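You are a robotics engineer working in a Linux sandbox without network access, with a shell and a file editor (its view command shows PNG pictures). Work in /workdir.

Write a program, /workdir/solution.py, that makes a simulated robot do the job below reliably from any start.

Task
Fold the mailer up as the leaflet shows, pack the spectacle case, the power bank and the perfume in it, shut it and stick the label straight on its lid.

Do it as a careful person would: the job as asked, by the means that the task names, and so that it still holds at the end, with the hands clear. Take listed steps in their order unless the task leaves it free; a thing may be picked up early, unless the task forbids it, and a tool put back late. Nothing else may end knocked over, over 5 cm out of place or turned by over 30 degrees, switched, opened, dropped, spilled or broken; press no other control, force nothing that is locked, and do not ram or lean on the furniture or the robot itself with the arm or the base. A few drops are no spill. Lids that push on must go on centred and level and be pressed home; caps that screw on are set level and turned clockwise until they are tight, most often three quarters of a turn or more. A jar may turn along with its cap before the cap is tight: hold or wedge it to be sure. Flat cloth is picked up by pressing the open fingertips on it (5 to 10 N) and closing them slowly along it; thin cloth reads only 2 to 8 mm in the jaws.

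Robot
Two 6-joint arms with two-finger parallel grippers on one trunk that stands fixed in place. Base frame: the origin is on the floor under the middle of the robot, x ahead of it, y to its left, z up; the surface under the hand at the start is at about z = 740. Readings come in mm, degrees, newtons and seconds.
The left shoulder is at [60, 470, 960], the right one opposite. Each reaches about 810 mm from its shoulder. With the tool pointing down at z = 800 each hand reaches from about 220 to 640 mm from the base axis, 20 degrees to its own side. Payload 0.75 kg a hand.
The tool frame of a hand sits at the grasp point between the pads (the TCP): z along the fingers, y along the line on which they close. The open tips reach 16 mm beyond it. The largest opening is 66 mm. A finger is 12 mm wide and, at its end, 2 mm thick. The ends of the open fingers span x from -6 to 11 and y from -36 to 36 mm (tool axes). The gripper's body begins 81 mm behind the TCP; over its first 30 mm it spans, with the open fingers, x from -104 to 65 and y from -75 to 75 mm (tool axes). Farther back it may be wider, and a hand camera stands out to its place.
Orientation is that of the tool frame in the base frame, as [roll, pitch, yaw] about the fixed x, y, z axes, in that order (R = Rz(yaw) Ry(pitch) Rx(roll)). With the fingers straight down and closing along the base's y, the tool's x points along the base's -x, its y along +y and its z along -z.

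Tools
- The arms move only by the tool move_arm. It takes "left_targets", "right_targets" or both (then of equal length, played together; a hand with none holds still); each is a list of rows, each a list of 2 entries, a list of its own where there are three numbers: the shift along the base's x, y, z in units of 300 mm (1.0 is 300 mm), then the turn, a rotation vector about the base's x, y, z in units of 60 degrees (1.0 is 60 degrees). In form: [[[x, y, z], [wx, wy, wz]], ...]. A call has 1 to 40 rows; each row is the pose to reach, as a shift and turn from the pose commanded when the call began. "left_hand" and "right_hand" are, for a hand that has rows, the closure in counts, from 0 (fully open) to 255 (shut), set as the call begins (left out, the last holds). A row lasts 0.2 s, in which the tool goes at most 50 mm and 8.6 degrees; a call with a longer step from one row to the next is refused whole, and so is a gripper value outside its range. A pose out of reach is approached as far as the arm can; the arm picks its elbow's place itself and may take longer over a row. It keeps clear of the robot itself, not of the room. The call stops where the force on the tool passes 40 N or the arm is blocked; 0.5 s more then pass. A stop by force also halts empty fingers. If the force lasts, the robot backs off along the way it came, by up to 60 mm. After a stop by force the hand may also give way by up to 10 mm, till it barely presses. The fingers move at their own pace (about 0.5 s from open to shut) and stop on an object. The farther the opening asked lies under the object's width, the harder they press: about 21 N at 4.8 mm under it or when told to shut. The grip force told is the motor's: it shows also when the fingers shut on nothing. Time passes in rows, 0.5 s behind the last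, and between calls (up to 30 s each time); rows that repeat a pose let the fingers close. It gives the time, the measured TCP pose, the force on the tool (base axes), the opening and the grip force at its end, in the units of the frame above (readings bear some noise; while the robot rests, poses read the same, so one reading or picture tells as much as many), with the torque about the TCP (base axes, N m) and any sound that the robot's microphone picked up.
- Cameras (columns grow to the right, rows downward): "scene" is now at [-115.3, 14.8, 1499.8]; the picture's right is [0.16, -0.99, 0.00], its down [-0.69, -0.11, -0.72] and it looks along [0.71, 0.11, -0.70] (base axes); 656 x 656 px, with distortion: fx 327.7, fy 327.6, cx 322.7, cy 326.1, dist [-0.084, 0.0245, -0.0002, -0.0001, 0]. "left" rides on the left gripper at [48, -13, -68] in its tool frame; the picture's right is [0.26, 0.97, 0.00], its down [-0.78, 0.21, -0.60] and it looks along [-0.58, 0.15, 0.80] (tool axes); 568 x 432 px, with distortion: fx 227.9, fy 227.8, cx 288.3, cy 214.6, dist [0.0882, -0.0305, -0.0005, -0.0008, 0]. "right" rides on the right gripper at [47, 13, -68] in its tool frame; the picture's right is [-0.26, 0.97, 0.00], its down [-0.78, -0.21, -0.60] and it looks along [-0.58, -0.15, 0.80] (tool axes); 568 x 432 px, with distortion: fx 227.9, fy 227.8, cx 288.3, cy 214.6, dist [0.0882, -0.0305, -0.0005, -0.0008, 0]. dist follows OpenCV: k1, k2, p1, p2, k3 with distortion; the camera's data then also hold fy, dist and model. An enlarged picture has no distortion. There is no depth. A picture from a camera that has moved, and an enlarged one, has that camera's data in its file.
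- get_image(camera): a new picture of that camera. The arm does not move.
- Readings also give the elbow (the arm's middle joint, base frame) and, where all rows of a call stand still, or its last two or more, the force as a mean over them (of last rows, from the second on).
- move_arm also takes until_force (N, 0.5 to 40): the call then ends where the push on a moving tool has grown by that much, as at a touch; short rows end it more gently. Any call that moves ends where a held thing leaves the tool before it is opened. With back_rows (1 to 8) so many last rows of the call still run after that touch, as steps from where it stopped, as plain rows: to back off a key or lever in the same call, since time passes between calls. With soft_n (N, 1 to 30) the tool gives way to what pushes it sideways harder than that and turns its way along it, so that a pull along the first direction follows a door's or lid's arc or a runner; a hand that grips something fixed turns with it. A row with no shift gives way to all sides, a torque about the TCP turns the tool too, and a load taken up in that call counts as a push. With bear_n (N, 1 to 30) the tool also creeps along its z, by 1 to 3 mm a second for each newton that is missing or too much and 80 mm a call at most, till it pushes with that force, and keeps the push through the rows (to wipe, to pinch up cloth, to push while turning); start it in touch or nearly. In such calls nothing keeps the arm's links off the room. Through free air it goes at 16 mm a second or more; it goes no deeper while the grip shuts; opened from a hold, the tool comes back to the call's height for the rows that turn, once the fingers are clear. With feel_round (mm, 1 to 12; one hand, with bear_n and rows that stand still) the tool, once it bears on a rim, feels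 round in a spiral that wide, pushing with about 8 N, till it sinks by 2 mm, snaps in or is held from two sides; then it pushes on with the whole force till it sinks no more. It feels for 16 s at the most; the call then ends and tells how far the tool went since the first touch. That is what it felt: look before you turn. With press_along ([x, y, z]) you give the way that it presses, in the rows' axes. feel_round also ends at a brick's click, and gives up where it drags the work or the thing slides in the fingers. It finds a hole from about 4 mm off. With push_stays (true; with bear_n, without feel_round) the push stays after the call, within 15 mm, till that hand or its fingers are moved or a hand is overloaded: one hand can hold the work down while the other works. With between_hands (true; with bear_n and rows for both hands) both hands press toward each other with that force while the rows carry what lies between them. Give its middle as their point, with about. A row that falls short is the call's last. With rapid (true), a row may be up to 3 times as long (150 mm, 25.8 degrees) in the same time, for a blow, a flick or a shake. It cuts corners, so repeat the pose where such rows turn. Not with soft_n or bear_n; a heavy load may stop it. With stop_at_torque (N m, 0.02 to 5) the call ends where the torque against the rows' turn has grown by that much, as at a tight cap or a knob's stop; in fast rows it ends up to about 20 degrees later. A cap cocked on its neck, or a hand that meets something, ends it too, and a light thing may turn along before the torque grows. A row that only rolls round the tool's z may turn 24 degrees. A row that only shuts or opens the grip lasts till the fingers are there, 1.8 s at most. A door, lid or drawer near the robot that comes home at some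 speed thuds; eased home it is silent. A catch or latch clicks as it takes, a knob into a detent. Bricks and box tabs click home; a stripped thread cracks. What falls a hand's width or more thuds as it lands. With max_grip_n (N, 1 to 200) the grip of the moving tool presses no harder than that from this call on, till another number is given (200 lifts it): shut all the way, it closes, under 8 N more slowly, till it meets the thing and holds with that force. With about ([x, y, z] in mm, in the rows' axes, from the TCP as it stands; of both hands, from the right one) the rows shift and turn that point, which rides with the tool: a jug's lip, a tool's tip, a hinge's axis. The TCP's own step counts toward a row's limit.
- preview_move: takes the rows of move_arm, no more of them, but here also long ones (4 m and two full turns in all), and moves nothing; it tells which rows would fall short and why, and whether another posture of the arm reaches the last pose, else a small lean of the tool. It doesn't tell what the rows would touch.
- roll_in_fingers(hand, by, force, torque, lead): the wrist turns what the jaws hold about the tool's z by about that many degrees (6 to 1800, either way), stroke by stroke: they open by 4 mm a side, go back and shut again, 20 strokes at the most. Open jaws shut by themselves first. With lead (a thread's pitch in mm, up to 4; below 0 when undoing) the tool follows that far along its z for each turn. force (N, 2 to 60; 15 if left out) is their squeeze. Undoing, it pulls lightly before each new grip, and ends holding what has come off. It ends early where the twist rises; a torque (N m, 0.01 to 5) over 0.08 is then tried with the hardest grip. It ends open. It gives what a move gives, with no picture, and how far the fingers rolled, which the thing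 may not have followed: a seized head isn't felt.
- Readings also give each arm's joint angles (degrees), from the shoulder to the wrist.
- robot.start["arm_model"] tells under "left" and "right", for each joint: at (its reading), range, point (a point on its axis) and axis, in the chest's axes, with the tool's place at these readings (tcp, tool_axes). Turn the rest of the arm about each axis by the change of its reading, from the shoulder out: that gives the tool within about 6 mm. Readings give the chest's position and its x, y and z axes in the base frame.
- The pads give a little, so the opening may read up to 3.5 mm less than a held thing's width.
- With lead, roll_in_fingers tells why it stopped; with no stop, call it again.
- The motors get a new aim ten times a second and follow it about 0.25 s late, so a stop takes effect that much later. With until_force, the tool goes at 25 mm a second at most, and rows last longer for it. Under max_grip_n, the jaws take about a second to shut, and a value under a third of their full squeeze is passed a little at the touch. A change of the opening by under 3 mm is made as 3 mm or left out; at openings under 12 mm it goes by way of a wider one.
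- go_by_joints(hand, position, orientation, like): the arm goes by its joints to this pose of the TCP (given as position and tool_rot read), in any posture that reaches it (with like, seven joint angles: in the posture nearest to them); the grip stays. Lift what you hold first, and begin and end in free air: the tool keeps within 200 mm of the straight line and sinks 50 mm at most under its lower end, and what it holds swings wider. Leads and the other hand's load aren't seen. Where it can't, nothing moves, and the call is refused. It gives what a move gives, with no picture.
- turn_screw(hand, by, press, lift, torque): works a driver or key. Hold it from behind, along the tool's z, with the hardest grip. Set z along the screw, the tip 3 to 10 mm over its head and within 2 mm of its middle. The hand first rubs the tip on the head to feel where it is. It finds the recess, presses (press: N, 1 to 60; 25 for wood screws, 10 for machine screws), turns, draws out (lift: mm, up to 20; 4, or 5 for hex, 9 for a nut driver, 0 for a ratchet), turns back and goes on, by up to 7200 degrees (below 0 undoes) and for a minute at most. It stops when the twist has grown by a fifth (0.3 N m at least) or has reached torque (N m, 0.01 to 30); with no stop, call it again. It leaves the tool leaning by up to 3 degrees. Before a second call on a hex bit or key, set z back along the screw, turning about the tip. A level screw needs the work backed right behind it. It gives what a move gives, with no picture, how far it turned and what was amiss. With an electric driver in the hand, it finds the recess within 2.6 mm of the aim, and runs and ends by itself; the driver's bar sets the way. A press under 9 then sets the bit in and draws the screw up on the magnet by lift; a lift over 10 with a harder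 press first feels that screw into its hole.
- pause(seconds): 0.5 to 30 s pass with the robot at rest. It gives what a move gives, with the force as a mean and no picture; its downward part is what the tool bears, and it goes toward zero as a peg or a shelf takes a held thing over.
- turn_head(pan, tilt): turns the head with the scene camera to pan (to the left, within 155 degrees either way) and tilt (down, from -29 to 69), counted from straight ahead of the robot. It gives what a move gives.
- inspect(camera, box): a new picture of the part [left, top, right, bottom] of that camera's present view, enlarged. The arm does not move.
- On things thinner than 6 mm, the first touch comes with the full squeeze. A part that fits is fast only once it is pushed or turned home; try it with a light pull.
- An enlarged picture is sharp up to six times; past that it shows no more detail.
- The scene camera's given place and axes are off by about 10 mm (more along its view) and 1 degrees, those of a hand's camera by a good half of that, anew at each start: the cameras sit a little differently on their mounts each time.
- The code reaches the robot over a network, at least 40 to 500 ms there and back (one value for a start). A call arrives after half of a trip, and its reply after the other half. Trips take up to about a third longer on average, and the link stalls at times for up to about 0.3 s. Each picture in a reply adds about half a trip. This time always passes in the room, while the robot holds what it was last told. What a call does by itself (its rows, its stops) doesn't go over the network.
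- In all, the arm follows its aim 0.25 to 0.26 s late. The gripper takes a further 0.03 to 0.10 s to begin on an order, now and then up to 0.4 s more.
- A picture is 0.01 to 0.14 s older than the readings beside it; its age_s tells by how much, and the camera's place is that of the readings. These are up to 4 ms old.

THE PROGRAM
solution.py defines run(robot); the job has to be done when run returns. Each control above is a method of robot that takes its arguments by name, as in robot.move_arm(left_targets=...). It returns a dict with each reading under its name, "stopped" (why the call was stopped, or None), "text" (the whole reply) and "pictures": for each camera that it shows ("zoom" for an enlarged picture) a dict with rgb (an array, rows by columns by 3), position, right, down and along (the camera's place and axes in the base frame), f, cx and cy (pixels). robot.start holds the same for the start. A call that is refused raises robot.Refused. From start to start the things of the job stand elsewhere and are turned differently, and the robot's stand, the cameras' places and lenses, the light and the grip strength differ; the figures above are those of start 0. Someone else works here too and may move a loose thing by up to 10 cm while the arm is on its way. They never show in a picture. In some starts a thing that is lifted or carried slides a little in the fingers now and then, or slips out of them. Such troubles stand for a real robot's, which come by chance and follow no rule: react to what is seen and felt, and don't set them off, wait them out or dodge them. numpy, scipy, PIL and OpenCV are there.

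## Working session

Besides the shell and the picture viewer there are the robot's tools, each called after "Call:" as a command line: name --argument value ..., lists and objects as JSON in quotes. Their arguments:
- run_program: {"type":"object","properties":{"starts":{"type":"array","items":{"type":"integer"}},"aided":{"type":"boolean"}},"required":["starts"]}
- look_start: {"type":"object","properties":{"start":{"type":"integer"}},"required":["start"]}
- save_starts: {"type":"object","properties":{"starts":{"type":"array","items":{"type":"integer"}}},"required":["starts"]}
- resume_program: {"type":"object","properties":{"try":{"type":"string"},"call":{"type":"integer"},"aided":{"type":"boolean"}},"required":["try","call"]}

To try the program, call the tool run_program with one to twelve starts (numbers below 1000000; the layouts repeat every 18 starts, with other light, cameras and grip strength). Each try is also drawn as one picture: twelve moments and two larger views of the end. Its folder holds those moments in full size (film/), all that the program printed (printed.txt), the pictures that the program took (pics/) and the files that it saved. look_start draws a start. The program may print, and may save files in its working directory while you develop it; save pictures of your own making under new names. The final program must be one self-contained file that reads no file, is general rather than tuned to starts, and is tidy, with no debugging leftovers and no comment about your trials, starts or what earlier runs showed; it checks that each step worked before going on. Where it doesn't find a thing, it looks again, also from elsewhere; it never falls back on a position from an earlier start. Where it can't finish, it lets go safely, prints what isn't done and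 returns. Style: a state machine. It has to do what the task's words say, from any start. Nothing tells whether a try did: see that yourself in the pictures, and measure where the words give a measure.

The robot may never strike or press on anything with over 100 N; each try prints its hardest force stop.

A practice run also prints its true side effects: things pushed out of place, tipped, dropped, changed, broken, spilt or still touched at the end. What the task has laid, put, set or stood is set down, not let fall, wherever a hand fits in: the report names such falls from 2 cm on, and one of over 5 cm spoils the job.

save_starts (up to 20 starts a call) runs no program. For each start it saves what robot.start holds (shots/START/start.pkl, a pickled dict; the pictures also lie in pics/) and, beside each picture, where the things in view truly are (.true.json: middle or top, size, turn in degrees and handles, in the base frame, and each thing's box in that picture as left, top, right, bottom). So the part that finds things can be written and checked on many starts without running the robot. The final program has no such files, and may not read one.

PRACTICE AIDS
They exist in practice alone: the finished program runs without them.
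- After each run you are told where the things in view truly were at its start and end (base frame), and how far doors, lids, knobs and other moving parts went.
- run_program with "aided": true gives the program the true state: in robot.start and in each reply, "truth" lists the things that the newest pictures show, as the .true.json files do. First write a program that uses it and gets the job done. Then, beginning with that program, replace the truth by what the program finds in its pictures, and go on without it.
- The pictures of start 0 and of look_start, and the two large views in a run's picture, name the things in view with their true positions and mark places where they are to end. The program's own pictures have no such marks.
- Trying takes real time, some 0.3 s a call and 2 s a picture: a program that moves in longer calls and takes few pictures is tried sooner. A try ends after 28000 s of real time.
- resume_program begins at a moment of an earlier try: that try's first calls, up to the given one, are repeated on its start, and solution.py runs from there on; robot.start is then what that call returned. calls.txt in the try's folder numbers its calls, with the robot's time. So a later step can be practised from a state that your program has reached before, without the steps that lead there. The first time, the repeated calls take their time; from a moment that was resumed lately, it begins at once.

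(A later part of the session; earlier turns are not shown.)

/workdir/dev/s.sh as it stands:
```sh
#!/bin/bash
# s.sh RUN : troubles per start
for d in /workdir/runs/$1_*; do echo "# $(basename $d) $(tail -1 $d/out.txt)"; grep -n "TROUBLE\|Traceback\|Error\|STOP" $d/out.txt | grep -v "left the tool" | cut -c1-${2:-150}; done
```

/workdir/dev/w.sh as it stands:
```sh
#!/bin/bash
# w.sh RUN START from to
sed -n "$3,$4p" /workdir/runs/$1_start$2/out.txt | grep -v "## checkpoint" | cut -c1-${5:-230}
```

Call:
run_program --starts '[0,3,5,7,8,16]' --aided true

```text
start 0: the program ran to its end; ended at 865 s after 582 calls; force stops 0; side effects: none; picture: runs/072_start0/film.png
truly, at the start (base frame, mm): mailer middle [344.0, 144.0, 741.0], turned -85.0 degrees; spectacle case middle [397.0, 483.0, 753.0], turned -3.0 degrees; mailer inside top [348.0, 144.0, 743.0], turned -85.0 degrees; power bank middle [583.0, 444.0, 750.0], turned -13.0 degrees; perfume middle [444.0, 587.0, 753.0], turned 47.0 degrees; label middle [390.0, -274.0, 815.0], turned -107.0 degrees; mailer right front ear middle [266.0, 16.0, 741.0], turned to -0.0 degrees (shut 90.0, open 0.0); mailer right outer wall middle [355.0, 14.0, 741.0], turned to -0.0 degrees (shut 90.0, open 0.0); mailer right wall top middle [358.0, -20.0, 741.0], turned to 0.0 degrees (shut 90.0, open 0.0); mailer right inner wall middle [361.0, -54.0, 741.0], turned to 0.0 degrees (shut 90.0, open 0.0); mailer front wall middle [254.0, 136.0, 741.0], turned to -0.0 degrees (shut 90.0, open 0.0); mailer right back ear middle [443.0, 31.0, 741.0], turned to 0.0 degrees (shut 90.0, open 0.0); mailer back wall middle [435.0, 152.0, 741.0], turned to -0.0 degrees (shut 90.0, open 0.0); mailer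 left inner wall middle [328.0, 342.0, 741.0], turned to 0.0 degrees (shut 90.0, open 0.0); mailer left front ear middle [245.0, 257.0, 741.0], turned to -0.0 degrees (shut 90.0, open 0.0); mailer left wall top middle [331.0, 308.0, 741.0], turned to 0.0 degrees (shut 90.0, open 0.0)
truly, at the end (base frame, mm): mailer middle [385.0, 13.0, 741.0], turned -90.0 degrees; spectacle case middle [375.0, 27.0, 780.0], turned 88.0 degrees; label middle [390.0, -274.0, 815.0], turned -107.0 degrees; label feeder middle [438.0, -289.0, 777.0], turned -107.0 degrees; mailer left wall top middle [386.0, 109.0, 805.0], turned to 80.9 degrees (shut 90.0, open 0.0); mailer left outer wall middle [386.0, 112.0, 773.0], turned to 89.6 degrees (shut 90.0, open 0.0); mailer left inner wall middle [386.0, 105.0, 775.0], turned to 98.4 degrees (shut 90.0, open 0.0); mailer left lid wing middle [387.0, 101.0, 779.0], turned to 89.4 degrees (shut 90.0, open 0.0); mailer right wall top middle [385.0, -82.0, 805.0], turned to 86.8 degrees (shut 90.0, open 0.0); mailer right outer wall middle [385.0, -85.0, 773.0], turned to 89.6 degrees (shut 90.0, open 0.0); mailer right inner wall middle [385.0, -78.0, 774.0], turned to 92.6 degrees (shut 90.0, open 0.0); mailer right lid wing middle [386.0, -73.0, 779.0], turned to 91.3 degrees (shut 90.0, open 0.0); mailer lid middle [386.0, 13.0, 802.0], turned to 91.5 degrees (shut 90.0, open 0.0); mailer front wall middle [326.0, 14.0, 773.0], turned to 89.5 degrees (shut 90.0, open 0.0); mailer tuck flap middle [329.0, 14.0, 772.0], turned to 88.1 degrees (shut 90.0, open 0.0); mailer back wall middle [444.0, 13.0, 773.0], turned to 90.8 degrees (shut 90.0, open 0.0)
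truly, parts that move: mailer right front ear turns from 90 (shut) to 0 (open) degrees: -0 at the start, -78.9 to 163.4 on the way, 89.5 at the end; mailer right outer wall turns from 90 (shut) to 0 (open) degrees: -0 at the start, -3.2 to 90.4 on the way, 89.6 at the end; mailer right wall top turns from 90 (shut) to 0 (open) degrees: 0 at the start, 0 to 93.4 on the way, 86.8 at the end; mailer right inner wall turns from 90 (shut) to 0 (open) degrees: 0 at the start, 0 to 110.5 on the way, 92.6 at the end; mailer front wall turns from 90 (shut) to 0 (open) degrees: -0 at the start, -0 to 161.8 on the way, 89.5 at the end; mailer right back ear turns from 90 (shut) to 0 (open) degrees: 0 at the start, -3.2 to 164.3 on the way, 89.5 at the end; mailer back wall turns from 90 (shut) to 0 (open) degrees: -0 at the start, -0 to 96.9 on the way, 90.8 at the end; mailer left inner wall turns from 90 (shut) to 0 (open) degrees: 0 at the start, 0 to 103 on the way, 98.4 at the end
Stopped, as the lid crease stands at 77 degrees. Not done: shut the lid, peel the label, lay the label, press the label on.

start 3: the program ran to its end; ended at 626 s after 448 calls; force stops 2, the hardest at 42 N; side effects: lp scent is still touched; lp scent was dropped, not set down; perfume was let fall 8 cm into its place; picture: runs/072_start3/film.png
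truly, at the start (base frame, mm): mailer middle [309.0, -7.0, 741.0], turned -96.0 degrees; spectacle case middle [217.0, 361.0, 753.0], turned -99.0 degrees; mailer inside top [313.0, -7.0, 743.0], turned -96.0 degrees; power bank middle [442.0, 404.0, 750.0], turned -12.0 degrees; perfume middle [319.0, 371.0, 753.0], turned -9.0 degrees; label middle [383.0, -374.0, 815.0], turned -81.0 degrees; mailer back wall middle [400.0, -16.0, 741.0], turned to -0.0 degrees (shut 90.0, open 0.0); mailer right back ear middle [386.0, -136.0, 741.0], turned to 0.0 degrees (shut 90.0, open 0.0); mailer right outer wall middle [296.0, -136.0, 741.0], turned to -0.0 degrees (shut 90.0, open 0.0); mailer right wall top middle [293.0, -171.0, 741.0], turned to 0.0 degrees (shut 90.0, open 0.0); mailer front wall middle [220.0, 2.0, 741.0], turned to 0.0 degrees (shut 90.0, open 0.0); mailer lid middle [488.0, -25.0, 741.0], turned to -0.0 degrees (shut 90.0, open 0.0); mailer leaflet middle [723.0, 235.0, 873.0], turned -88.0 degrees; mailer right front ear middle [209.0, -118.0, 741.0], turned to -0.0 degrees (shut 90.0, open 0.0); mailer right lid wing middle [478.0, -135.0, 741.0], turned to 0.0 degrees (shut 90.0, open 0.0); mailer right inner wall middle [290.0, -205.0, 741.0], turned to 0.0 degrees (shut 90.0, open 0.0)
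truly, at the end (base frame, mm): mailer middle [388.0, 18.0, 741.0], turned -89.0 degrees; spectacle case middle [217.0, 361.0, 753.0], turned -99.0 degrees; mailer inside top [392.0, 18.0, 743.0], turned -89.0 degrees; power bank middle [388.0, 50.0, 753.0], turned -178.0 degrees; perfume middle [323.0, 370.0, 753.0], turned -14.0 degrees; label middle [383.0, -374.0, 815.0], turned -81.0 degrees; mailer left outer wall middle [387.0, 117.0, 773.0], turned to 89.6 degrees (shut 90.0, open 0.0); mailer left wall top middle [387.0, 113.0, 805.0], turned to 81.9 degrees (shut 90.0, open 0.0); mailer left inner wall middle [387.0, 109.0, 774.0], turned to 97.3 degrees (shut 90.0, open 0.0); mailer left lid wing middle [437.0, 129.0, 862.0], turned to 9.0 degrees (shut 90.0, open 0.0); label feeder middle [433.0, -366.0, 777.0], turned -81.0 degrees; mailer front wall middle [329.0, 17.0, 773.0], turned to 89.2 degrees (shut 90.0, open 0.0); basket middle [505.0, 685.0, 756.0], turned -90.0 degrees; facecloth middle [303.0, 734.0, 761.0], its own corners [[317.0, 730.0, 742.0], [295.0, 637.0, 743.0], [257.0, 608.0, 744.0], [269.0, 866.0, 743.0]], 29% lying open; mailer back wall middle [448.0, 19.0, 773.0], turned to 88.9 degrees (shut 90.0, open 0.0); mailer lid middle [442.0, 19.0, 862.0], turned to 7.6 degrees (shut 90.0, open 0.0)
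truly, parts that move: mailer back wall turns from 90 (shut) to 0 (open) degrees: -0 at the start, -0 to 97.3 on the way, 88.9 at the end; mailer right back ear turns from 90 (shut) to 0 (open) degrees: 0 at the start, -2.4 to 161.1 on the way, 89.5 at the end; mailer right outer wall turns from 90 (shut) to 0 (open) degrees: -0 at the start, -4.4 to 90.4 on the way, 89.6 at the end; mailer right wall top turns from 90 (shut) to 0 (open) degrees: 0 at the start, -0.5 to 99.3 on the way, 79.9 at the end; mailer front wall turns from 90 (shut) to 0 (open) degrees: 0 at the start, 0 to 161.6 on the way, 89.2 at the end; mailer lid turns from 90 (shut) to 0 (open) degrees: -0 at the start, -0 to 28.3 on the way, 7.6 at the end; mailer right front ear turns from 90 (shut) to 0 (open) degrees: -0 at the start, -78.9 to 157.9 on the way, 89.5 at the end; mailer right lid wing turns from 90 (shut) to 0 (open) degrees: 0 at the start, 0 to 0.1 on the way, 0.1 at the end
Stopped, as stopped in row 2 (left hand): the force on the tool passed its limit at 40 N (the readings are from after the stop); the commanded pose is now the measured one. Not done: pack the perfume, pack the spectacle case, fold the left wing, fold the right wing, fold the tuck, shut the lid, peel the label, lay the label, press the label on.

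start 5: the program ran to its end; ended at 518 s after 342 calls; force stops 0; side effects: none; picture: runs/072_start5/film.png
truly, at the start (base frame, mm): mailer middle [298.0, 5.0, 741.0], turned -68.0 degrees; spectacle case middle [339.0, 521.0, 753.0], turned 92.0 degrees; mailer inside top [302.0, 6.0, 743.0], turned -68.0 degrees; power bank middle [429.0, 335.0, 750.0], turned 102.0 degrees; perfume middle [271.0, 335.0, 753.0], turned -89.0 degrees; label middle [349.0, -355.0, 815.0], turned -51.0 degrees; mailer right outer wall middle [346.0, -116.0, 741.0], turned to -0.0 degrees (shut 90.0, open 0.0); mailer back wall middle [383.0, 38.0, 741.0], turned to -0.0 degrees (shut 90.0, open 0.0); mailer right back ear middle [426.0, -75.0, 741.0], turned to 0.0 degrees (shut 90.0, open 0.0); mailer right wall top middle [359.0, -148.0, 741.0], turned to 0.0 degrees (shut 90.0, open 0.0); mailer front wall middle [214.0, -28.0, 741.0], turned to 0.0 degrees (shut 90.0, open 0.0); mailer right front ear middle [260.0, -141.0, 741.0], turned to -0.0 degrees (shut 90.0, open 0.0); mailer right inner wall middle [372.0, -180.0, 741.0], turned to 0.0 degrees (shut 90.0, open 0.0); mailer right lid wing middle [506.0, -31.0, 741.0], turned to 0.0 degrees (shut 90.0, open 0.0); mailer lid middle [465.0, 71.0, 741.0], turned to -0.0 degrees (shut 90.0, open 0.0); mailer left back ear middle [336.0, 151.0, 741.0], turned to 0.0 degrees (shut 90.0, open 0.0)
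truly, at the end (base frame, mm): mailer middle [389.0, 11.0, 741.0], turned -108.0 degrees; spectacle case middle [339.0, 521.0, 753.0], turned 92.0 degrees; mailer inside top [392.0, 10.0, 743.0], turned -108.0 degrees; power bank middle [429.0, 335.0, 750.0], turned 102.0 degrees; perfume middle [271.0, 335.0, 753.0], turned -89.0 degrees; label middle [349.0, -355.0, 815.0], turned -51.0 degrees; label feeder middle [388.0, -324.0, 777.0], turned -51.0 degrees; mailer left wall top middle [432.0, 143.0, 793.0], turned to 37.3 degrees (shut 90.0, open 0.0); mailer left inner wall middle [423.0, 117.0, 810.0], turned to 67.6 degrees (shut 90.0, open 0.0); mailer right inner wall middle [327.0, -178.0, 742.0], turned to -0.0 degrees (shut 90.0, open 0.0); mailer right lid wing middle [489.0, -138.0, 830.0], turned to 0.1 degrees (shut 90.0, open 0.0); mailer left front ear middle [387.0, 113.0, 772.0], turned to 86.8 degrees (shut 90.0, open 0.0); mailer left outer wall middle [426.0, 124.0, 766.0], turned to 50.0 degrees (shut 90.0, open 0.0); mailer right wall top middle [337.0, -145.0, 742.0], turned to 0.2 degrees (shut 90.0, open 0.0); mailer right back ear middle [418.0, -102.0, 781.0], turned to 82.4 degrees (shut 90.0, open 0.0); mailer right outer wall middle [348.0, -112.0, 742.0], turned to 0.5 degrees (shut 90.0, open 0.0)
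truly, parts that move: mailer right outer wall turns from 90 (shut) to 0 (open) degrees: -0 at the start, -0 to 3.1 on the way, 0.5 at the end; mailer back wall turns from 90 (shut) to 0 (open) degrees: -0 at the start, -0 to 100.1 on the way, 43.9 at the end; mailer right back ear turns from 90 (shut) to 0 (open) degrees: 0 at the start, -3.3 to 159.1 on the way, 82.4 at the end; mailer right wall top turns from 90 (shut) to 0 (open) degrees: 0 at the start, 0 to 0.3 on the way, 0.2 at the end; mailer front wall turns from 90 (shut) to 0 (open) degrees: 0 at the start, 0 to 161.5 on the way, 88.6 at the end; mailer right front ear turns from 90 (shut) to 0 (open) degrees: -0 at the start, -78.9 to 160.8 on the way, 87.8 at the end; mailer right inner wall turns from 90 (shut) to 0 (open) degrees: 0 at the start, 0 to 0 on the way, -0 at the end; mailer right lid wing turns from 90 (shut) to 0 (open) degrees: 0 at the start, 0 to 0.1 on the way, 0.1 at the end
Stopped, as the left wall's tabs do not click. Not done: roll the left wall, raise the right flap, roll the right wall, place the mailer, pack the power bank, pack the perfume, pack the spectacle case, fold the left wing, fold the right wing, fold the tuck, shut the lid, peel the label, lay the label, press the label on.

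start 7: the program ran to its end; ended at 719 s after 467 calls; force stops 1, the hardest at 46 N; side effects: none; picture: runs/072_start7/film.png
truly, at the start (base frame, mm): mailer middle [281.0, 89.0, 741.0], turned -102.0 degrees; spectacle case middle [409.0, 370.0, 753.0], turned 28.0 degrees; mailer inside top [285.0, 88.0, 743.0], turned -102.0 degrees; power bank middle [546.0, 279.0, 750.0], turned -176.0 degrees; perfume middle [550.0, 370.0, 753.0], turned -109.0 degrees; label middle [240.0, -293.0, 815.0], turned -127.0 degrees; mailer left inner wall middle [323.0, 283.0, 741.0], turned to 0.0 degrees (shut 90.0, open 0.0); mailer left wall top middle [315.0, 250.0, 741.0], turned to 0.0 degrees (shut 90.0, open 0.0); mailer right outer wall middle [253.0, -38.0, 741.0], turned to -0.0 degrees (shut 90.0, open 0.0); mailer right back ear middle [343.0, -49.0, 741.0], turned to 0.0 degrees (shut 90.0, open 0.0); mailer right wall top middle [246.0, -73.0, 741.0], turned to 0.0 degrees (shut 90.0, open 0.0); mailer left outer wall middle [308.0, 216.0, 741.0], turned to -0.0 degrees (shut 90.0, open 0.0); mailer right inner wall middle [239.0, -106.0, 741.0], turned to 0.0 degrees (shut 90.0, open 0.0); mailer left front ear middle [219.0, 226.0, 741.0], turned to -0.0 degrees (shut 90.0, open 0.0); mailer back wall middle [369.0, 70.0, 741.0], turned to -0.0 degrees (shut 90.0, open 0.0); mailer left back ear middle [393.0, 188.0, 741.0], turned to 0.0 degrees (shut 90.0, open 0.0)
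truly, at the end (base frame, mm): mailer middle [337.0, -122.0, 741.0], turned -78.0 degrees; spectacle case middle [409.0, 370.0, 753.0], turned 28.0 degrees; mailer inside top [341.0, -121.0, 743.0], turned -78.0 degrees; power bank middle [331.0, -84.0, 753.0], turned -170.0 degrees; perfume middle [547.0, 370.0, 753.0], turned -111.0 degrees; label middle [240.0, -293.0, 815.0], turned -127.0 degrees; mailer right lid wing middle [409.0, -220.0, 862.0], turned to 0.1 degrees (shut 90.0, open 0.0); label feeder middle [280.0, -323.0, 777.0], turned -127.0 degrees; mailer right wall top middle [357.0, -215.0, 805.0], turned to 80.7 degrees (shut 90.0, open 0.0); mailer right front ear middle [324.0, -222.0, 772.0], turned to 89.5 degrees (shut 90.0, open 0.0); mailer right outer wall middle [357.0, -219.0, 773.0], turned to 89.6 degrees (shut 90.0, open 0.0); mailer right inner wall middle [356.0, -212.0, 775.0], turned to 98.6 degrees (shut 90.0, open 0.0); mailer tuck flap middle [375.0, -114.0, 946.0], turned to -0.4 degrees (shut 90.0, open 0.0); mailer lid middle [387.0, -112.0, 861.0], turned to 8.9 degrees (shut 90.0, open 0.0); mailer front wall middle [279.0, -134.0, 773.0], turned to 89.5 degrees (shut 90.0, open 0.0); mailer back wall middle [395.0, -110.0, 773.0], turned to 89.8 degrees (shut 90.0, open 0.0)
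truly, parts that move: mailer left inner wall turns from 90 (shut) to 0 (open) degrees: 0 at the start, 0 to 111.3 on the way, 99 at the end; mailer left wall top turns from 90 (shut) to 0 (open) degrees: 0 at the start, 0 to 94.5 on the way, 80.2 at the end; mailer right outer wall turns from 90 (shut) to 0 (open) degrees: -0 at the start, -2.9 to 90.4 on the way, 89.6 at the end; mailer right back ear turns from 90 (shut) to 0 (open) degrees: 0 at the start, -2.8 to 154.7 on the way, 89.5 at the end; mailer right wall top turns from 90 (shut) to 0 (open) degrees: 0 at the start, 0 to 99.3 on the way, 80.7 at the end; mailer left outer wall turns from 90 (shut) to 0 (open) degrees: -0 at the start, -0 to 90.5 on the way, 89.6 at the end; mailer right inner wall turns from 90 (shut) to 0 (open) degrees: 0 at the start, 0 to 108.6 on the way, 98.6 at the end; mailer left front ear turns from 90 (shut) to 0 (open) degrees: -0 at the start, -78.9 to 157.2 on the way, 89.5 at the end
Stopped, as no grasp reaches the perfume. Not done: pack the perfume, pack the spectacle case, fold the left wing, fold the right wing, fold the tuck, shut the lid, peel the label, lay the label, press the label on.

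start 8: the program ran to its end; ended at 292 s after 163 calls; force stops 0; side effects: none; picture: runs/072_start8/film.png
truly, at the start (base frame, mm): mailer middle [331.0, 29.0, 741.0], turned -85.0 degrees; spectacle case middle [365.0, 404.0, 753.0], turned -94.0 degrees; mailer inside top [335.0, 29.0, 743.0], turned -85.0 degrees; power bank middle [522.0, 293.0, 750.0], turned -154.0 degrees; perfume middle [411.0, 292.0, 753.0], turned -17.0 degrees; label middle [397.0, -391.0, 815.0], turned -86.0 degrees; mailer left inner wall middle [315.0, 227.0, 741.0], turned to 0.0 degrees (shut 90.0, open 0.0); mailer right front ear middle [251.0, -99.0, 741.0], turned to -0.0 degrees (shut 90.0, open 0.0); mailer right outer wall middle [341.0, -101.0, 741.0], turned to -0.0 degrees (shut 90.0, open 0.0); mailer left wall top middle [318.0, 193.0, 741.0], turned to 0.0 degrees (shut 90.0, open 0.0); mailer front wall middle [241.0, 21.0, 741.0], turned to 0.0 degrees (shut 90.0, open 0.0); mailer left back ear middle [410.0, 156.0, 741.0], turned to 0.0 degrees (shut 90.0, open 0.0); mailer right wall top middle [343.0, -136.0, 741.0], turned to 0.0 degrees (shut 90.0, open 0.0); mailer left lid wing middle [501.0, 153.0, 741.0], turned to 0.0 degrees (shut 90.0, open 0.0); mailer right inner wall middle [346.0, -170.0, 741.0], turned to 0.0 degrees (shut 90.0, open 0.0); mailer left outer wall middle [320.0, 158.0, 741.0], turned to -0.0 degrees (shut 90.0, open 0.0)
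truly, at the end (base frame, mm): mailer middle [315.0, -9.0, 741.0], turned -65.0 degrees; spectacle case middle [365.0, 404.0, 753.0], turned -94.0 degrees; mailer inside top [319.0, -7.0, 743.0], turned -65.0 degrees; power bank middle [522.0, 293.0, 750.0], turned -154.0 degrees; perfume middle [411.0, 292.0, 753.0], turned -17.0 degrees; label middle [397.0, -391.0, 815.0], turned -86.0 degrees; mailer left lid wing middle [404.0, 151.0, 824.0], turned to 28.2 degrees (shut 90.0, open 0.0); label feeder middle [447.0, -388.0, 777.0], turned -86.0 degrees; mailer left inner wall middle [231.0, 172.0, 742.0], turned to -0.0 degrees (shut 90.0, open 0.0); mailer right front ear middle [285.0, -156.0, 742.0], turned to 0.0 degrees (shut 90.0, open 0.0); mailer left back ear middle [340.0, 137.0, 759.0], turned to 0.0 degrees (shut 90.0, open 0.0); mailer right inner wall middle [398.0, -189.0, 742.0], turned to -0.0 degrees (shut 90.0, open 0.0); mailer left wall top middle [246.0, 141.0, 742.0], turned to 0.3 degrees (shut 90.0, open 0.0); mailer right wall top middle [384.0, -158.0, 742.0], turned to 0.3 degrees (shut 90.0, open 0.0); mailer right outer wall middle [369.0, -127.0, 742.0], turned to 0.0 degrees (shut 90.0, open 0.0); mailer left outer wall middle [260.0, 109.0, 742.0], turned to 0.0 degrees (shut 90.0, open 0.0)
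truly, parts that move: mailer left inner wall turns from 90 (shut) to 0 (open) degrees: 0 at the start, 0 to 0 on the way, -0 at the end; mailer right front ear turns from 90 (shut) to 0 (open) degrees: -0 at the start, -0 to -0 on the way, 0 at the end; mailer right outer wall turns from 90 (shut) to 0 (open) degrees: -0 at the start, -0 to 0.1 on the way, 0 at the end; mailer left wall top turns from 90 (shut) to 0 (open) degrees: 0 at the start, 0 to 0.3 on the way, 0.3 at the end; mailer front wall turns from 90 (shut) to 0 (open) degrees: 0 at the start, 0 to 0.8 on the way, 0.8 at the end; mailer left back ear turns from 90 (shut) to 0 (open) degrees: 0 at the start, 0 to 0 on the way, 0 at the end; mailer right wall top turns from 90 (shut) to 0 (open) degrees: 0 at the start, 0 to 0.3 on the way, 0.3 at the end; mailer left lid wing turns from 90 (shut) to 0 (open) degrees: 0 at the start, 0 to 38.1 on the way, 28.2 at the end
Stopped, as the back crease stands at 23 degrees. Not done: raise the back wall, lift the front wall, raise the front wall, fold the right front ear, fold the right back ear, fold the left front ear, fold the left back ear, raise the left flap, roll the left wall, raise the right flap, roll the right wall, place the mailer, pack the power bank, pack the perfume, pack the spectacle case, fold the left wing, fold the right wing, fold the tuck, shut the lid, peel the label, lay the label, press the label on.

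start 16: the program ran to its end; ended at 864 s after 488 calls; force stops 0; side effects: none; picture: runs/072_start16/film.png
truly, at the start (base frame, mm): mailer middle [349.0, 13.0, 741.0], turned -66.0 degrees; spectacle case middle [306.0, 339.0, 753.0], turned 79.0 degrees; mailer inside top [353.0, 15.0, 743.0], turned -66.0 degrees; power bank middle [329.0, 466.0, 750.0], turned -4.0 degrees; perfume middle [436.0, 431.0, 753.0], turned 30.0 degrees; label middle [488.0, -305.0, 815.0], turned -113.0 degrees; mailer right outer wall middle [402.0, -106.0, 741.0], turned to -0.0 degrees (shut 90.0, open 0.0); mailer front wall middle [267.0, -23.0, 741.0], turned to 0.0 degrees (shut 90.0, open 0.0); mailer right front ear middle [316.0, -134.0, 741.0], turned to -0.0 degrees (shut 90.0, open 0.0); mailer right wall top middle [416.0, -138.0, 741.0], turned to 0.0 degrees (shut 90.0, open 0.0); mailer back wall middle [432.0, 50.0, 741.0], turned to -0.0 degrees (shut 90.0, open 0.0); mailer right back ear middle [480.0, -62.0, 741.0], turned to 0.0 degrees (shut 90.0, open 0.0); mailer right inner wall middle [429.0, -169.0, 741.0], turned to 0.0 degrees (shut 90.0, open 0.0); mailer left outer wall middle [297.0, 132.0, 741.0], turned to -0.0 degrees (shut 90.0, open 0.0); mailer left front ear middle [219.0, 88.0, 741.0], turned to -0.0 degrees (shut 90.0, open 0.0); mailer left back ear middle [382.0, 160.0, 741.0], turned to 0.0 degrees (shut 90.0, open 0.0)
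truly, at the end (base frame, mm): mailer middle [380.0, 20.0, 741.0], turned -90.0 degrees; spectacle case middle [306.0, 339.0, 753.0], turned 79.0 degrees; mailer inside top [384.0, 20.0, 743.0], turned -90.0 degrees; power bank middle [383.0, 48.0, 753.0], turned 180.0 degrees; perfume middle [379.0, -15.0, 756.0], turned -180.0 degrees; label middle [488.0, -305.0, 815.0], turned -113.0 degrees; mailer left lid wing middle [430.0, 130.0, 862.0], turned to 7.8 degrees (shut 90.0, open 0.0); mailer left wall top middle [380.0, 115.0, 805.0], turned to 82.6 degrees (shut 90.0, open 0.0); label feeder middle [534.0, -324.0, 777.0], turned -113.0 degrees; mailer right lid wing middle [433.0, -90.0, 862.0], turned to -1.3 degrees (shut 90.0, open 0.0); mailer left outer wall middle [380.0, 119.0, 773.0], turned to 89.6 degrees (shut 90.0, open 0.0); mailer left inner wall middle [380.0, 112.0, 774.0], turned to 96.7 degrees (shut 90.0, open 0.0); mailer left back ear middle [413.0, 115.0, 772.0], turned to 89.5 degrees (shut 90.0, open 0.0); mailer right wall top middle [380.0, -75.0, 805.0], turned to 80.5 degrees (shut 90.0, open 0.0); mailer right outer wall middle [380.0, -78.0, 773.0], turned to 89.6 degrees (shut 90.0, open 0.0); mailer right front ear middle [347.0, -75.0, 772.0], turned to 89.5 degrees (shut 90.0, open 0.0)
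truly, parts that move: mailer right outer wall turns from 90 (shut) to 0 (open) degrees: -0 at the start, -6.5 to 90.4 on the way, 89.6 at the end; mailer front wall turns from 90 (shut) to 0 (open) degrees: 0 at the start, 0 to 161 on the way, 89.2 at the end; mailer right front ear turns from 90 (shut) to 0 (open) degrees: -0 at the start, -77.1 to 159.9 on the way, 89.5 at the end; mailer right wall top turns from 90 (shut) to 0 (open) degrees: 0 at the start, -1.1 to 98.2 on the way, 80.5 at the end; mailer back wall turns from 90 (shut) to 0 (open) degrees: -0 at the start, -0 to 97.5 on the way, 89.1 at the end; mailer right back ear turns from 90 (shut) to 0 (open) degrees: 0 at the start, -2.1 to 158.2 on the way, 89.5 at the end; mailer right inner wall turns from 90 (shut) to 0 (open) degrees: 0 at the start, -0.5 to 101.6 on the way, 98.7 at the end; mailer left outer wall turns from 90 (shut) to 0 (open) degrees: -0 at the start, -1.2 to 90.4 on the way, 89.6 at the end
Stopped, as the spectacle case is not between the fingers. Not done: pack the spectacle case, fold the left wing, fold the right wing, fold the tuck, shut the lid, peel the label, lay the label, press the label on.
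```

```bash
cd /workdir/dev; ./s.sh 072 130; for s in 0 3 5 7 8 16; do echo "== $s"; grep -n "pry\|see.*lid=" ../runs/072_start$s/out.txt | head -8 | cut -c1-260; done
```

```text
# 072_start0 real 1682 robot 865.1 calls 582
209:TROUBLE shut the lid: the lid crease stands at 77 degrees
231:TROUBLE shut the lid: the lid crease stands at 77 degrees
# 072_start16 real 1593 robot 863.3 calls 488
165:TROUBLE pack the spectacle case: the spectacle case does not lie still
179:TROUBLE pack the spectacle case: the spectacle case is not between the fingers
# 072_start3 real 1251 robot 626.3 calls 448
157:   STOP 442 stopped in row 2 (left hand): the force on the tool passed its limit at 40 N (the readings are from after the stop
158:TROUBLE pack the perfume: stopped in row 2 (left hand): the force on the tool passed its limit at 40 N (the readings are from 
160:   STOP 448 stopped in row 2 (left hand): the force on the tool passed its limit at 42 N (the readings are from after the stop
# 072_start5 real 992 robot 517.9 calls 342
97:TROUBLE roll the left wall: the left wall's tabs do not click
123:TROUBLE roll the left wall: the left wall's tabs do not click
# 072_start7 real 1379 robot 718.5 calls 467
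153:   STOP 443 stopped in row 2 (left hand): the force on the tool passed its limit at 46 N (the readings are from after the stop
154:TROUBLE pack the perfume: stopped in row 2 (left hand): the force on the tool passed its limit at 46 N (the readings are from 
162:TROUBLE pack the perfume: no grasp reaches the perfume
# 072_start8 real 465 robot 291.6 calls 163
34:TROUBLE raise the back wall: the back crease stands at 35 degrees
45:TROUBLE raise the back wall: the back crease stands at 23 degrees
== 0
19:   see 20 [324.3  32.3  17.6] [-3.7  4.3  0.1] 0.004 lid=-0/-0? tilt 0
20:   pry 2.4/7.0 2.9/3.2 2.9/-2.4 2.6/-2.5 2.9/-2.5 2.9/-2.7 3.0/-3.0 6.8/-3.4 12.0/-4.0 14.9/-4.6 16.5/-4.6 20.2/-4.7 25.0/-4.7 27.1/-4.4 30.1/-4.6 33.5/-4.8 38.6/-4.4 42.7/-4.6
23:   see 22 [322.4  28.1  19.4] [-3.6  5.1 -0.1] 0.006 lid=3/4 tilt 0
33:   pry -0.5/8.0 -0.5/0.6 -0.5/0.4 0.3/0.3 1.5/0.1 3.4/0.3 7.1/0.4 9.9/0.4 13.2/0.5 16.9/0.6 22.2/0.9 25.9/0.9 29.0/1.2 35.3/1.3
97:   see 53 [386.8 130.4  15.9] [-6.2  5.4  0.6] 0.000 back=88/88 lid=6/5 tilt 0
123:   see 66 [380.2  20.8   0.8] [-4.8  4.8  0.8] 0.000 lid=5/4? left outer=89/90 right outer=90/90 tilt 0
138:   see 75 [380.3  20.8   0.7] [-4.7  4.8  0.7] 0.000 lid=5/4? tilt 0
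151:   see 81 [380.2  20.9   0.7] [-4.8  4.9  0.7] 0.000 lid=5/4? tilt 0
== 3
20:   see 25 [317.9   2.6  16.7] [-0.1 -0.4  0.2] 0.004 lid=-0/-0? tilt 0
21:   pry 3.8/6.1 3.8/3.5 3.7/1.8 3.6/1.6 4.9/0.9 4.9/0.8 5.0/0.6 7.7/-0.6 11.9/-1.3 15.7/-1.5 18.3/-3.1 19.7/-3.3 21.8/-3.2 24.5/-3.3 30.2/-3.2 36.1/-3.2 39.4/-3.3 45.7/-40.8
24:   see 27 [316.   -2.7  19. ] [ 0.  -0.7  0.2] 0.005 lid=2/2 tilt 0
25:   pry 3.6/7.2 3.7/5.4 3.4/-0.3 3.6/-1.1 3.4/-1.1 6.5/-2.1 6.6/-2.3 6.6/-3.1 11.3/-3.5 14.0/-3.8 18.4/-4.4 20.2/-4.7 25.1/-5.3 28.5/-6.4 28.9/-7.2 31.6/-7.2 33.9/-7.0 37.5/-7.4 41.9/-7.4 47.8/-7.4
28:   see 29 [314.5  -8.2  21.4] [ 0.5 -0.2 -0.1] 0.003 lid=6/6 tilt 0
39:   pry 1.4/6.9 1.7/4.2 1.9/0.7 2.0/0.6 2.1/0.6 2.4/0.6 4.4/0.4 7.6/0.7 10.9/0.6 13.8/0.9 18.9/0.9 24.3/1.2 28.1/1.4 31.2/1.4 36.0/1.5
101:   see 61 [392.7 123.7  16.4] [-1.3 -1.3  0.1] 0.021 back=86/86 lid=10/8 tilt 0
127:   see 74 [386.6  19.8   1. ] [-1.4 -0.2  0.4] 0.002 lid=7/8? left outer=90/90 right outer=90/90 tilt 0
== 5
19:   see 23 [313.5   4.   20.4] [2.5 6.  0.9] 0.004 lid=0/-0? tilt 0
20:   pry 2.6/7.4 3.2/6.2 3.3/2.3 3.3/2.1 3.9/1.0 4.0/1.0 4.6/0.3 7.7/-0.0 10.4/-0.1 12.6/-0.6 16.2/-0.8 18.6/-0.8 21.8/-0.9 25.5/-0.5 30.1/-0.9 33.6/-0.9 37.2/-1.0 42.1/-0.9 47.4/-24.4
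23:   see 25 [313.1   0.3  22.2] [2.1 6.3 0.8] 0.003 lid=3/3 tilt 0
33:   pry -1.4/7.9 -1.6/7.9 -1.5/4.8 -1.5/2.6 -1.2/-1.4 -0.8/-1.9 -0.2/-1.8 2.6/-1.6 5.7/-1.3 7.7/-1.4 11.3/-1.4 13.0/-1.2 16.0/-1.1 20.1/-1.0 22.1/-0.9 24.4/-1.1 28.1/-0.7 32.8/-0.5
== 7
19:   see 24 [312.2  -3.5  18.8] [ 0.2 -1.5  0.1] 0.006 lid=-0/-0? tilt 0
20:   pry 3.6/7.1 3.9/-0.4 4.1/-0.9 4.3/-2.6 4.3/-3.0 6.1/-3.2 10.9/-3.6 15.1/-3.6 17.4/-4.4 20.9/-4.5 25.4/-4.6 28.3/-5.5 31.2/-5.3 34.8/-5.2 39.2/-5.9 43.0/-9.2 47.5/-35.7
23:   see 26 [309.9 -10.6  21.7] [-0.1 -1.6  0.2] 0.004 lid=2/2 tilt 0
24:   pry 3.5/7.2 3.9/3.3 3.7/-1.5 3.8/-1.5 4.3/-3.2 4.5/-3.2 5.2/-3.1 9.8/-3.5 12.6/-3.9 16.7/-3.6 21.4/-4.1 24.8/-5.2 28.0/-5.1 30.8/-5.2 33.5/-5.2 36.3/-5.1 40.3/-5.1 44.1/-5.3
27:   see 28 [308.6 -14.   23.2] [-0.4 -1.   0.4] 0.003 lid=5/5 tilt 0
37:   pry 2.1/7.1 2.0/-1.0 1.9/-1.1 2.2/-1.5 4.0/-1.5 5.4/-1.4 11.4/-1.4 15.4/-1.2 18.4/-0.9 20.1/-1.1 23.7/-0.8 35.3/-28.7
40:   pry 2.1/7.0 1.9/5.8 1.8/2.4 2.0/-1.2 1.8/-1.5 2.0/-1.5 2.8/-1.5 5.9/-1.5 7.9/-1.7 12.5/-1.7 17.1/-1.7 17.6/-1.7 22.0/-2.0 25.7/-2.0 31.7/-2.1 34.9/-2.4
103:   see 61 [392.9 127.5  15.7] [-2.1 -0.5  0.4] 0.014 back=85/86 lid=10/8 tilt 0
== 8
19:   see 23 [323.1   1.   18.1] [4.1 2.  0.6] 0.004 lid=-0/-0? tilt 0
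20:   pry 2.3/6.6 2.7/5.4 2.4/-0.0 2.5/-0.2 4.5/-0.8 4.3/-0.7 3.1/-1.9 5.8/-2.9 8.5/-3.8 11.1/-3.8 13.3/-3.9 15.8/-4.0 21.3/-42.3
23:   see 25 [321.7  -3.2  19.8] [4.7 2.8 0.4] 0.004 lid=-0/0 tilt 0
24:   pry 2.5/7.3 2.7/1.1 2.6/0.8 2.7/-0.8 3.1/-1.5 3.3/-1.8 7.4/-1.6 11.9/-2.0 14.8/-1.8 19.5/-2.0 23.1/-2.1 26.2/-2.7 29.2/-2.5 33.0/-3.3 36.5/-3.0 40.6/-3.2 44.8/-38.3
27:   see 27 [320.5  -8.4  22. ] [4.5 2.6 0.5] 0.004 lid=3/3 tilt 0
36:   see 31 [320.2  -8.5  22.6] [4.2 2.5 0.8] 0.002 back=38/47? lid=22/6? tilt 0
== 16
19:   see 23 [318.2  -2.5  21. ] [4.2 0.5 0.1] 0.004 lid=-0/-0? tilt 0
20:   pry 3.0/6.9 2.7/1.0 2.8/0.8 3.0/-1.5 3.3/-2.0 4.7/-2.0 9.3/-2.0 13.1/-2.4 15.8/-2.4 19.3/-2.6 23.3/-2.7 27.1/-2.6 31.0/-2.7 33.7/-3.1 38.3/-2.9 43.4/-38.1
23:   see 25 [317.   -7.5  23.2] [ 4.   1.5 -0.3] 0.004 lid=2/2 tilt 0
24:   pry 2.9/6.4 3.0/3.5 2.9/0.0 2.8/-0.0 2.8/-2.1 3.0/-2.8 4.5/-3.0 8.8/-3.8 13.6/-4.7 16.5/-5.2 17.7/-6.1 20.6/-6.4 24.3/-6.8 27.1/-6.7 31.5/-6.4 36.3/-6.9 39.1/-6.9 42.6/-6.8 45.8/-6.9
27:   see 27 [315.6 -14.6  25.8] [3.6 1.4 0. ] 0.003 lid=6/7 tilt 0
28:   see 28 [314.9  -2.9  20.7] [3.9 1.1 0.1] 0.004 lid=7/7? tilt 0
39:   pry -0.5/6.4 -0.5/0.6 -0.4/-1.1 -0.4/-1.2 -0.3/-1.2 1.2/-1.0 2.6/-0.8 6.2/-0.8 10.5/-0.5 14.1/-0.6 15.8/-0.6 19.5/-0.5 25.0/-0.5 28.2/-0.1 35.7/-23.7
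103:   see 60 [389.8 122.6  15.3] [ 2.8 -0.4  0.5] 0.001 back=88/89 lid=10/8 tilt 0
```

```bash
cd /workdir/dev && ./w.sh 072 8 27 47 200; echo; ./w.sh 072 5 76 124 210
```

```text
   see 27 [320.5  -8.4  22. ] [4.5 2.6 0.5] 0.004 lid=3/3 tilt 0
## 4 raise the back wall 201.4 lid=3
   level 3.3 [229.7 100.4   7.8]
   under l [211.  106.2   5.6] F [ 5.4 -3.4 -2.2] g 66.0
   swept 28 l [ 24.4 100.5  97. ] F [6.8 0.8 7.8] g 66.0 bw=101 llw=25 lid=16 [317.  -9.  22.] t 0
   see 29 [320.4  -8.6  22.5] [4.4 2.4 0.8] 0.022 back=35/47? tilt 0
TROUBLE raise the back wall: the back crease stands at 35 degrees
   trouble 30 l [ 98.7 292.2 160.9] F [ 1.6 -2.2  0.1] g 65.8 bw=47? llw=10 lid=6? [316. -11.  22.] t 0
   see 31 [320.2  -8.5  22.6] [4.2 2.5 0.8] 0.002 back=38/47? lid=22/6? tilt 0
## 5 lift the lid 245.5 bw=47? llw=10 lid=6?
## 6 raise the back wall 246.8 bw=47? llw=10 lid=6?
   level 3.1 [229.  101.8   5.6]
   under l [204.2 102.6   6.4] F [ 4.3 -4.5 -3.4] g 65.8
   swept 32 l [  3.4 103.   89. ] F [-0.4 -0.7  1.4] g 65.8 bw=48 fw=1 llw=38 lid=6? [315.  -8.  25.] t 0
   see 33 [319.9  -6.7  25.6] [4.9 2.3 1. ] 0.007 back=23/35? tilt 0
TROUBLE raise the back wall: the back crease stands at 23 degrees
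   trouble 34 l [114.4 284.  161.9] F [ 2.6 -2.6 -0.7] g 65.8 bw=35? fw=1? llw=28 lid=6? [315.  -9.  25.] t 0
END raise the back wall bw=35? fw=1? llw=28 lid=6?

   pinched 44 r [45.7 93.6 37.7] F [-3.4  5.3  0.5] g 2.0 bw=34 fw=90 lbe=83? lfe=87? liw=17 llw=9? low=45? lwt=30 lid=6? rbe=90 rfe=88 [390.  13. -18.] t 0
   drawn 45 r [32.  94.3 27.1] F [ 3.1 -4.3  7.3] g 2.0 bw=61 fw=90 lbe=83? lfe=87? liw=17 llw=9? low=45? lwt=30 lid=6? rbe=90 rfe=88 [390.  13. -18.] t 0
   r112 46 l [-14.6 104.8  98.9] F [-3.3  1.4  1.2] g 65.6 bw=61 fw=90? lbe=83 lfe=88 liw=17 llw=9? low=71 lwt=33 lid=6? rbe=89 rfe=88 [390.  13. -18.] t 0
   drawn 47 r [24.7 95.2 14. ] F [ 0.7 -1.9 27.9] g 2.0 bw=61? fw=90? lbe=87 lfe=88 liw=17 llw=9 low=71 lwt=33 lid=6? rbe=89 rfe=88 [390.  13. -18.] t 0
   r97 l [-16.7  72.   94.4] F [-2.7  1.8  0.8] g 65.6
   r84 48 l [-15.2  54.4  80.3] F [-2.9  2.3  2.4] g 65.8 bw=61? fw=90? lbe=90 lfe=90 liw=27 llw=9 low=90 lwt=54 lid=6? rbe=89 rfe=88 [390.  13. -18.] t 0
   r72 49 l [-14.9  73.6  69.5] F [ 2.7 -2.7  3.7] g 66.0 bw=61? fw=90? lbe=87 lfe=88 liw=35 llw=9 low=72 lwt=75 lid=6? rbe=89 rfe=88 [390.  13. -18.] t 0
   r61 50 l [-14.7  72.3  62.3] F [-0.6 -2.5 17.1] g 66.0 bw=85 fw=90? lbe=91 lfe=89 liw=84 llw=9? low=78 lwt=37 lid=6? rbe=89 rfe=88 [390.  13. -18.] t 0
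   r76 l [-16.   74.   70.6] F [ 0.1  0.3 -2.9] g 66.0
   r80 l [-14.4  56.6  74.9] F [-1.1  1.6 -1.3] g 66.0
   roll 51 l [-11.2  77.7  47.2] F [-0.4  2.   0.1] g 50.8 bw=85? fw=89 lbe=90 lfe=90 liw=59 llw=9? low=90 lwt=54 lid=6? rbe=89 rfe=88 [389.  13. -18.] t 0
   roll 52 l [-8.1 80.2 36.6] F [-1.9  4.2  3.7] g 43.5 bw=85? fw=89 lbe=90 lfe=90 liw=68 llw=9? low=90 lwt=64 lid=6? rbe=89 rfe=88 [390.  12. -18.] t 0
   roll 53 l [-9.  85.7 27.3] F [-1.5  4.   3.2] g 31.3 bw=85? fw=89 lbe=90 lfe=90 liw=81 llw=9? low=90 lwt=72 lid=6? rbe=89 rfe=88 [389.  12. -18.] t 0
   roll 54 l [-8.8 92.4 20.2] F [-2.5  4.4  4.1] g 17.9 bw=85? fw=89 lbe=90 lfe=90 liw=96 llw=9? low=90 lwt=74 lid=6? rbe=89 rfe=88 [389.  12. -18.] t 0
   squeezed 55 l [-8.7 96.7 20.4] F [ 5.3 -1.9 -3.5] g 8.3 bw=85? fw=89 lbe=90 lfe=90 liw=112 llw=9? low=90 lwt=68 lid=6? rbe=89 rfe=88 [389.  12. -18.] t 0
   lean8 l [-9.1 95.6 20.6] F [ 8.1 -4.8 -4.4] g 10.7
   lean0 l [-9.8 96.6 20.9] F [-4.3  5.   0.3] g 8.3
   lean-9 l [-8.1 96.3 25. ] F [-7.2  8.   5.3] g 9.4
   lean11 l [-8.9 94.  21.6] F [ 7.8 -4.8 -5.4] g 13.4
   lean0 l [-9.  96.2 21.2] F [-3.9  5.1  0.2] g 8.3
   lean-12 l [-7.5 96.7 27.6] F [-9.9 11.  11.6] g 11.2
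TROUBLE roll the left wall: the left wall's tabs do not click
   trouble 56 l [-7.5 96.7 27.6] F [-9.9 11.  11.6] g 11.2 bw=85? fw=89 lbe=90 lfe=90 liw=111 llw=9? low=90 lwt=69 lid=6? rbe=90 rfe=88 row=2 [390.  11. -18.] t 2
   see 57 [390.6  17.7 -16.9] [0.6 6.7 0.9] 0.008 back=45/43? left outer=54/50 left top=93/38 tilt 0
## 13 roll the left wall 450.9 bw=43? fw=89? lbe=83? lfe=87 liw=66 llw=9? low=50 lwt=38 lid=6? rbe=82 rfe=88?
   pinched 58 r [40.3 95.9 32.5] F [-0.3  1.   0. ] g 2.0 bw=43 fw=89 lbe=83 lfe=87? liw=66? llw=9? low=50? lwt=38? lid=6 rbe=90 rfe=88 [391.  10. -19.] t 0
   drawn 59 r [30.5 97.4 24.1] F [ 1.6 -1.3  1.7] g 2.0 bw=63 fw=89 lbe=83 lfe=87? liw=66? llw=9? low=50? lwt=38? lid=6 rbe=90 rfe=88 [389.  10. -19.] t 0
   r112 60 l [-11.1 108.5 103.2] F [-2.8  0.8  2. ] g 66.0 bw=63 fw=89? lbe=83 lfe=87 liw=66 llw=9? low=50 lwt=38 lid=6? rbe=89 rfe=88 [388.  11. -19.] t 0
   drawn 61 r [24.5 97.  14.1] F [ 0.2  2.3 22.7] g 2.0 bw=63? fw=89? lbe=83 lfe=87 liw=66 llw=9 low=50 lwt=38 lid=6? rbe=90 rfe=88 [389.  10. -19.] t 0
   r97 l [-12.9  76.6  97.6] F [-3.4  1.1  1.5] g 66.0
   r84 62 l [-10.9  62.8  82.4] F [-3.4  2.5  2.6] g 66.0 bw=63? fw=89? lbe=86 lfe=88 liw=66 llw=9 low=72 lwt=38 lid=6? rbe=90 rfe=88 [389.  10. -19.] t 0
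   r72 63 l [-14.2  75.2  74.8] F [ 0.7 -3.   5.6] g 66.0 bw=63? fw=89? lbe=82 lfe=87 liw=73 llw=9 low=59 lwt=41 lid=6? rbe=90 rfe=88 [389.  10. -19.] t 0
   r61 64 l [-14.1  70.4  71.7] F [-1.5 -3.4 20.3] g 66.1 bw=63? fw=89? lbe=91 lfe=87 liw=86 llw=9 low=64 lwt=29 lid=6? rbe=90 rfe=88 [389.  10. -19.] t 0
   r76 l [-14.2  74.2  74.5] F [ 1.  -0.5 -0.4] g 66.0
   r80 l [-12.6  62.3  76.9] F [-0.1  0.2 -2.8] g 66.0
   roll 65 l [-10.4  81.6  49.2] F [ 0.7 -0.1 -1.5] g 50.3 bw=63? fw=89 lbe=88 lfe=89 liw=75 llw=9? low=83 lwt=43 lid=6? rbe=90 rfe=88 [388.  10. -18.] t 0
   roll 66 l [-11.   82.2  38.9] F [-2.8  2.   1.4] g 42.5 bw=63? fw=89 lbe=89 lfe=89 liw=86 llw=9? low=86 lwt=47 lid=6? rbe=90 rfe=88 [388.  10. -18.] t 0
   roll 67 l [-11.4  85.5  28.5] F [-2.7  1.8  2.2] g 31.5 bw=63? fw=89 lbe=89 lfe=89 liw=98 llw=9? low=88 lwt=55 lid=6? rbe=90 rfe=88 [388.  10. -18.] t 0
   roll 68 l [-9.7 91.9 22.5] F [-2.2  2.4  3.1] g 18.4 bw=63? fw=89 lbe=90 lfe=90 liw=110 llw=9? low=90 lwt=59 lid=6? rbe=90 rfe=88 [388.  10. -18.] t 0
   squeezed 69 l [-9.  95.5 23. ] F [ 5.4 -3.3 -4.2] g 8.3 bw=63? fw=89 lbe=90 lfe=90 liw=120 llw=9? low=90 lwt=59 lid=6? rbe=90 rfe=88 [388.  10. -19.] t 0
   lean8 l [-9.4 94.6 22.9] F [ 4.5 -4.9 -6.8] g 10.7
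   lean0 l [-8.7 95.6 24. ] F [-4.4  2.2  0.6] g 8.3
   lean-9 l [-7.8 95.5 26.9] F [-6.4  6.6  3.7] g 9.4
   lean11 l [-8.7 93.2 23.9] F [ 7.  -6.8 -7.6] g 13.4
   lean0 l [-9.1 95.4 23.9] F [-5.3  3.4  1.1] g 8.2
   lean-12 l [-6.9 96.  28.8] F [-9.   9.1  8.7] g 11.4
TROUBLE roll the left wall: the left wall's tabs do not click
   trouble 70 l [-6.9 96.  28.8] F [-9.   9.1  8.7] g 11.4 bw=82? fw=89 lbe=90 lfe=90 liw=118 llw=9? low=90 lwt=61 lid=6? rbe=90 rfe=88 row=2 [390.   9. -19.] t 2
```

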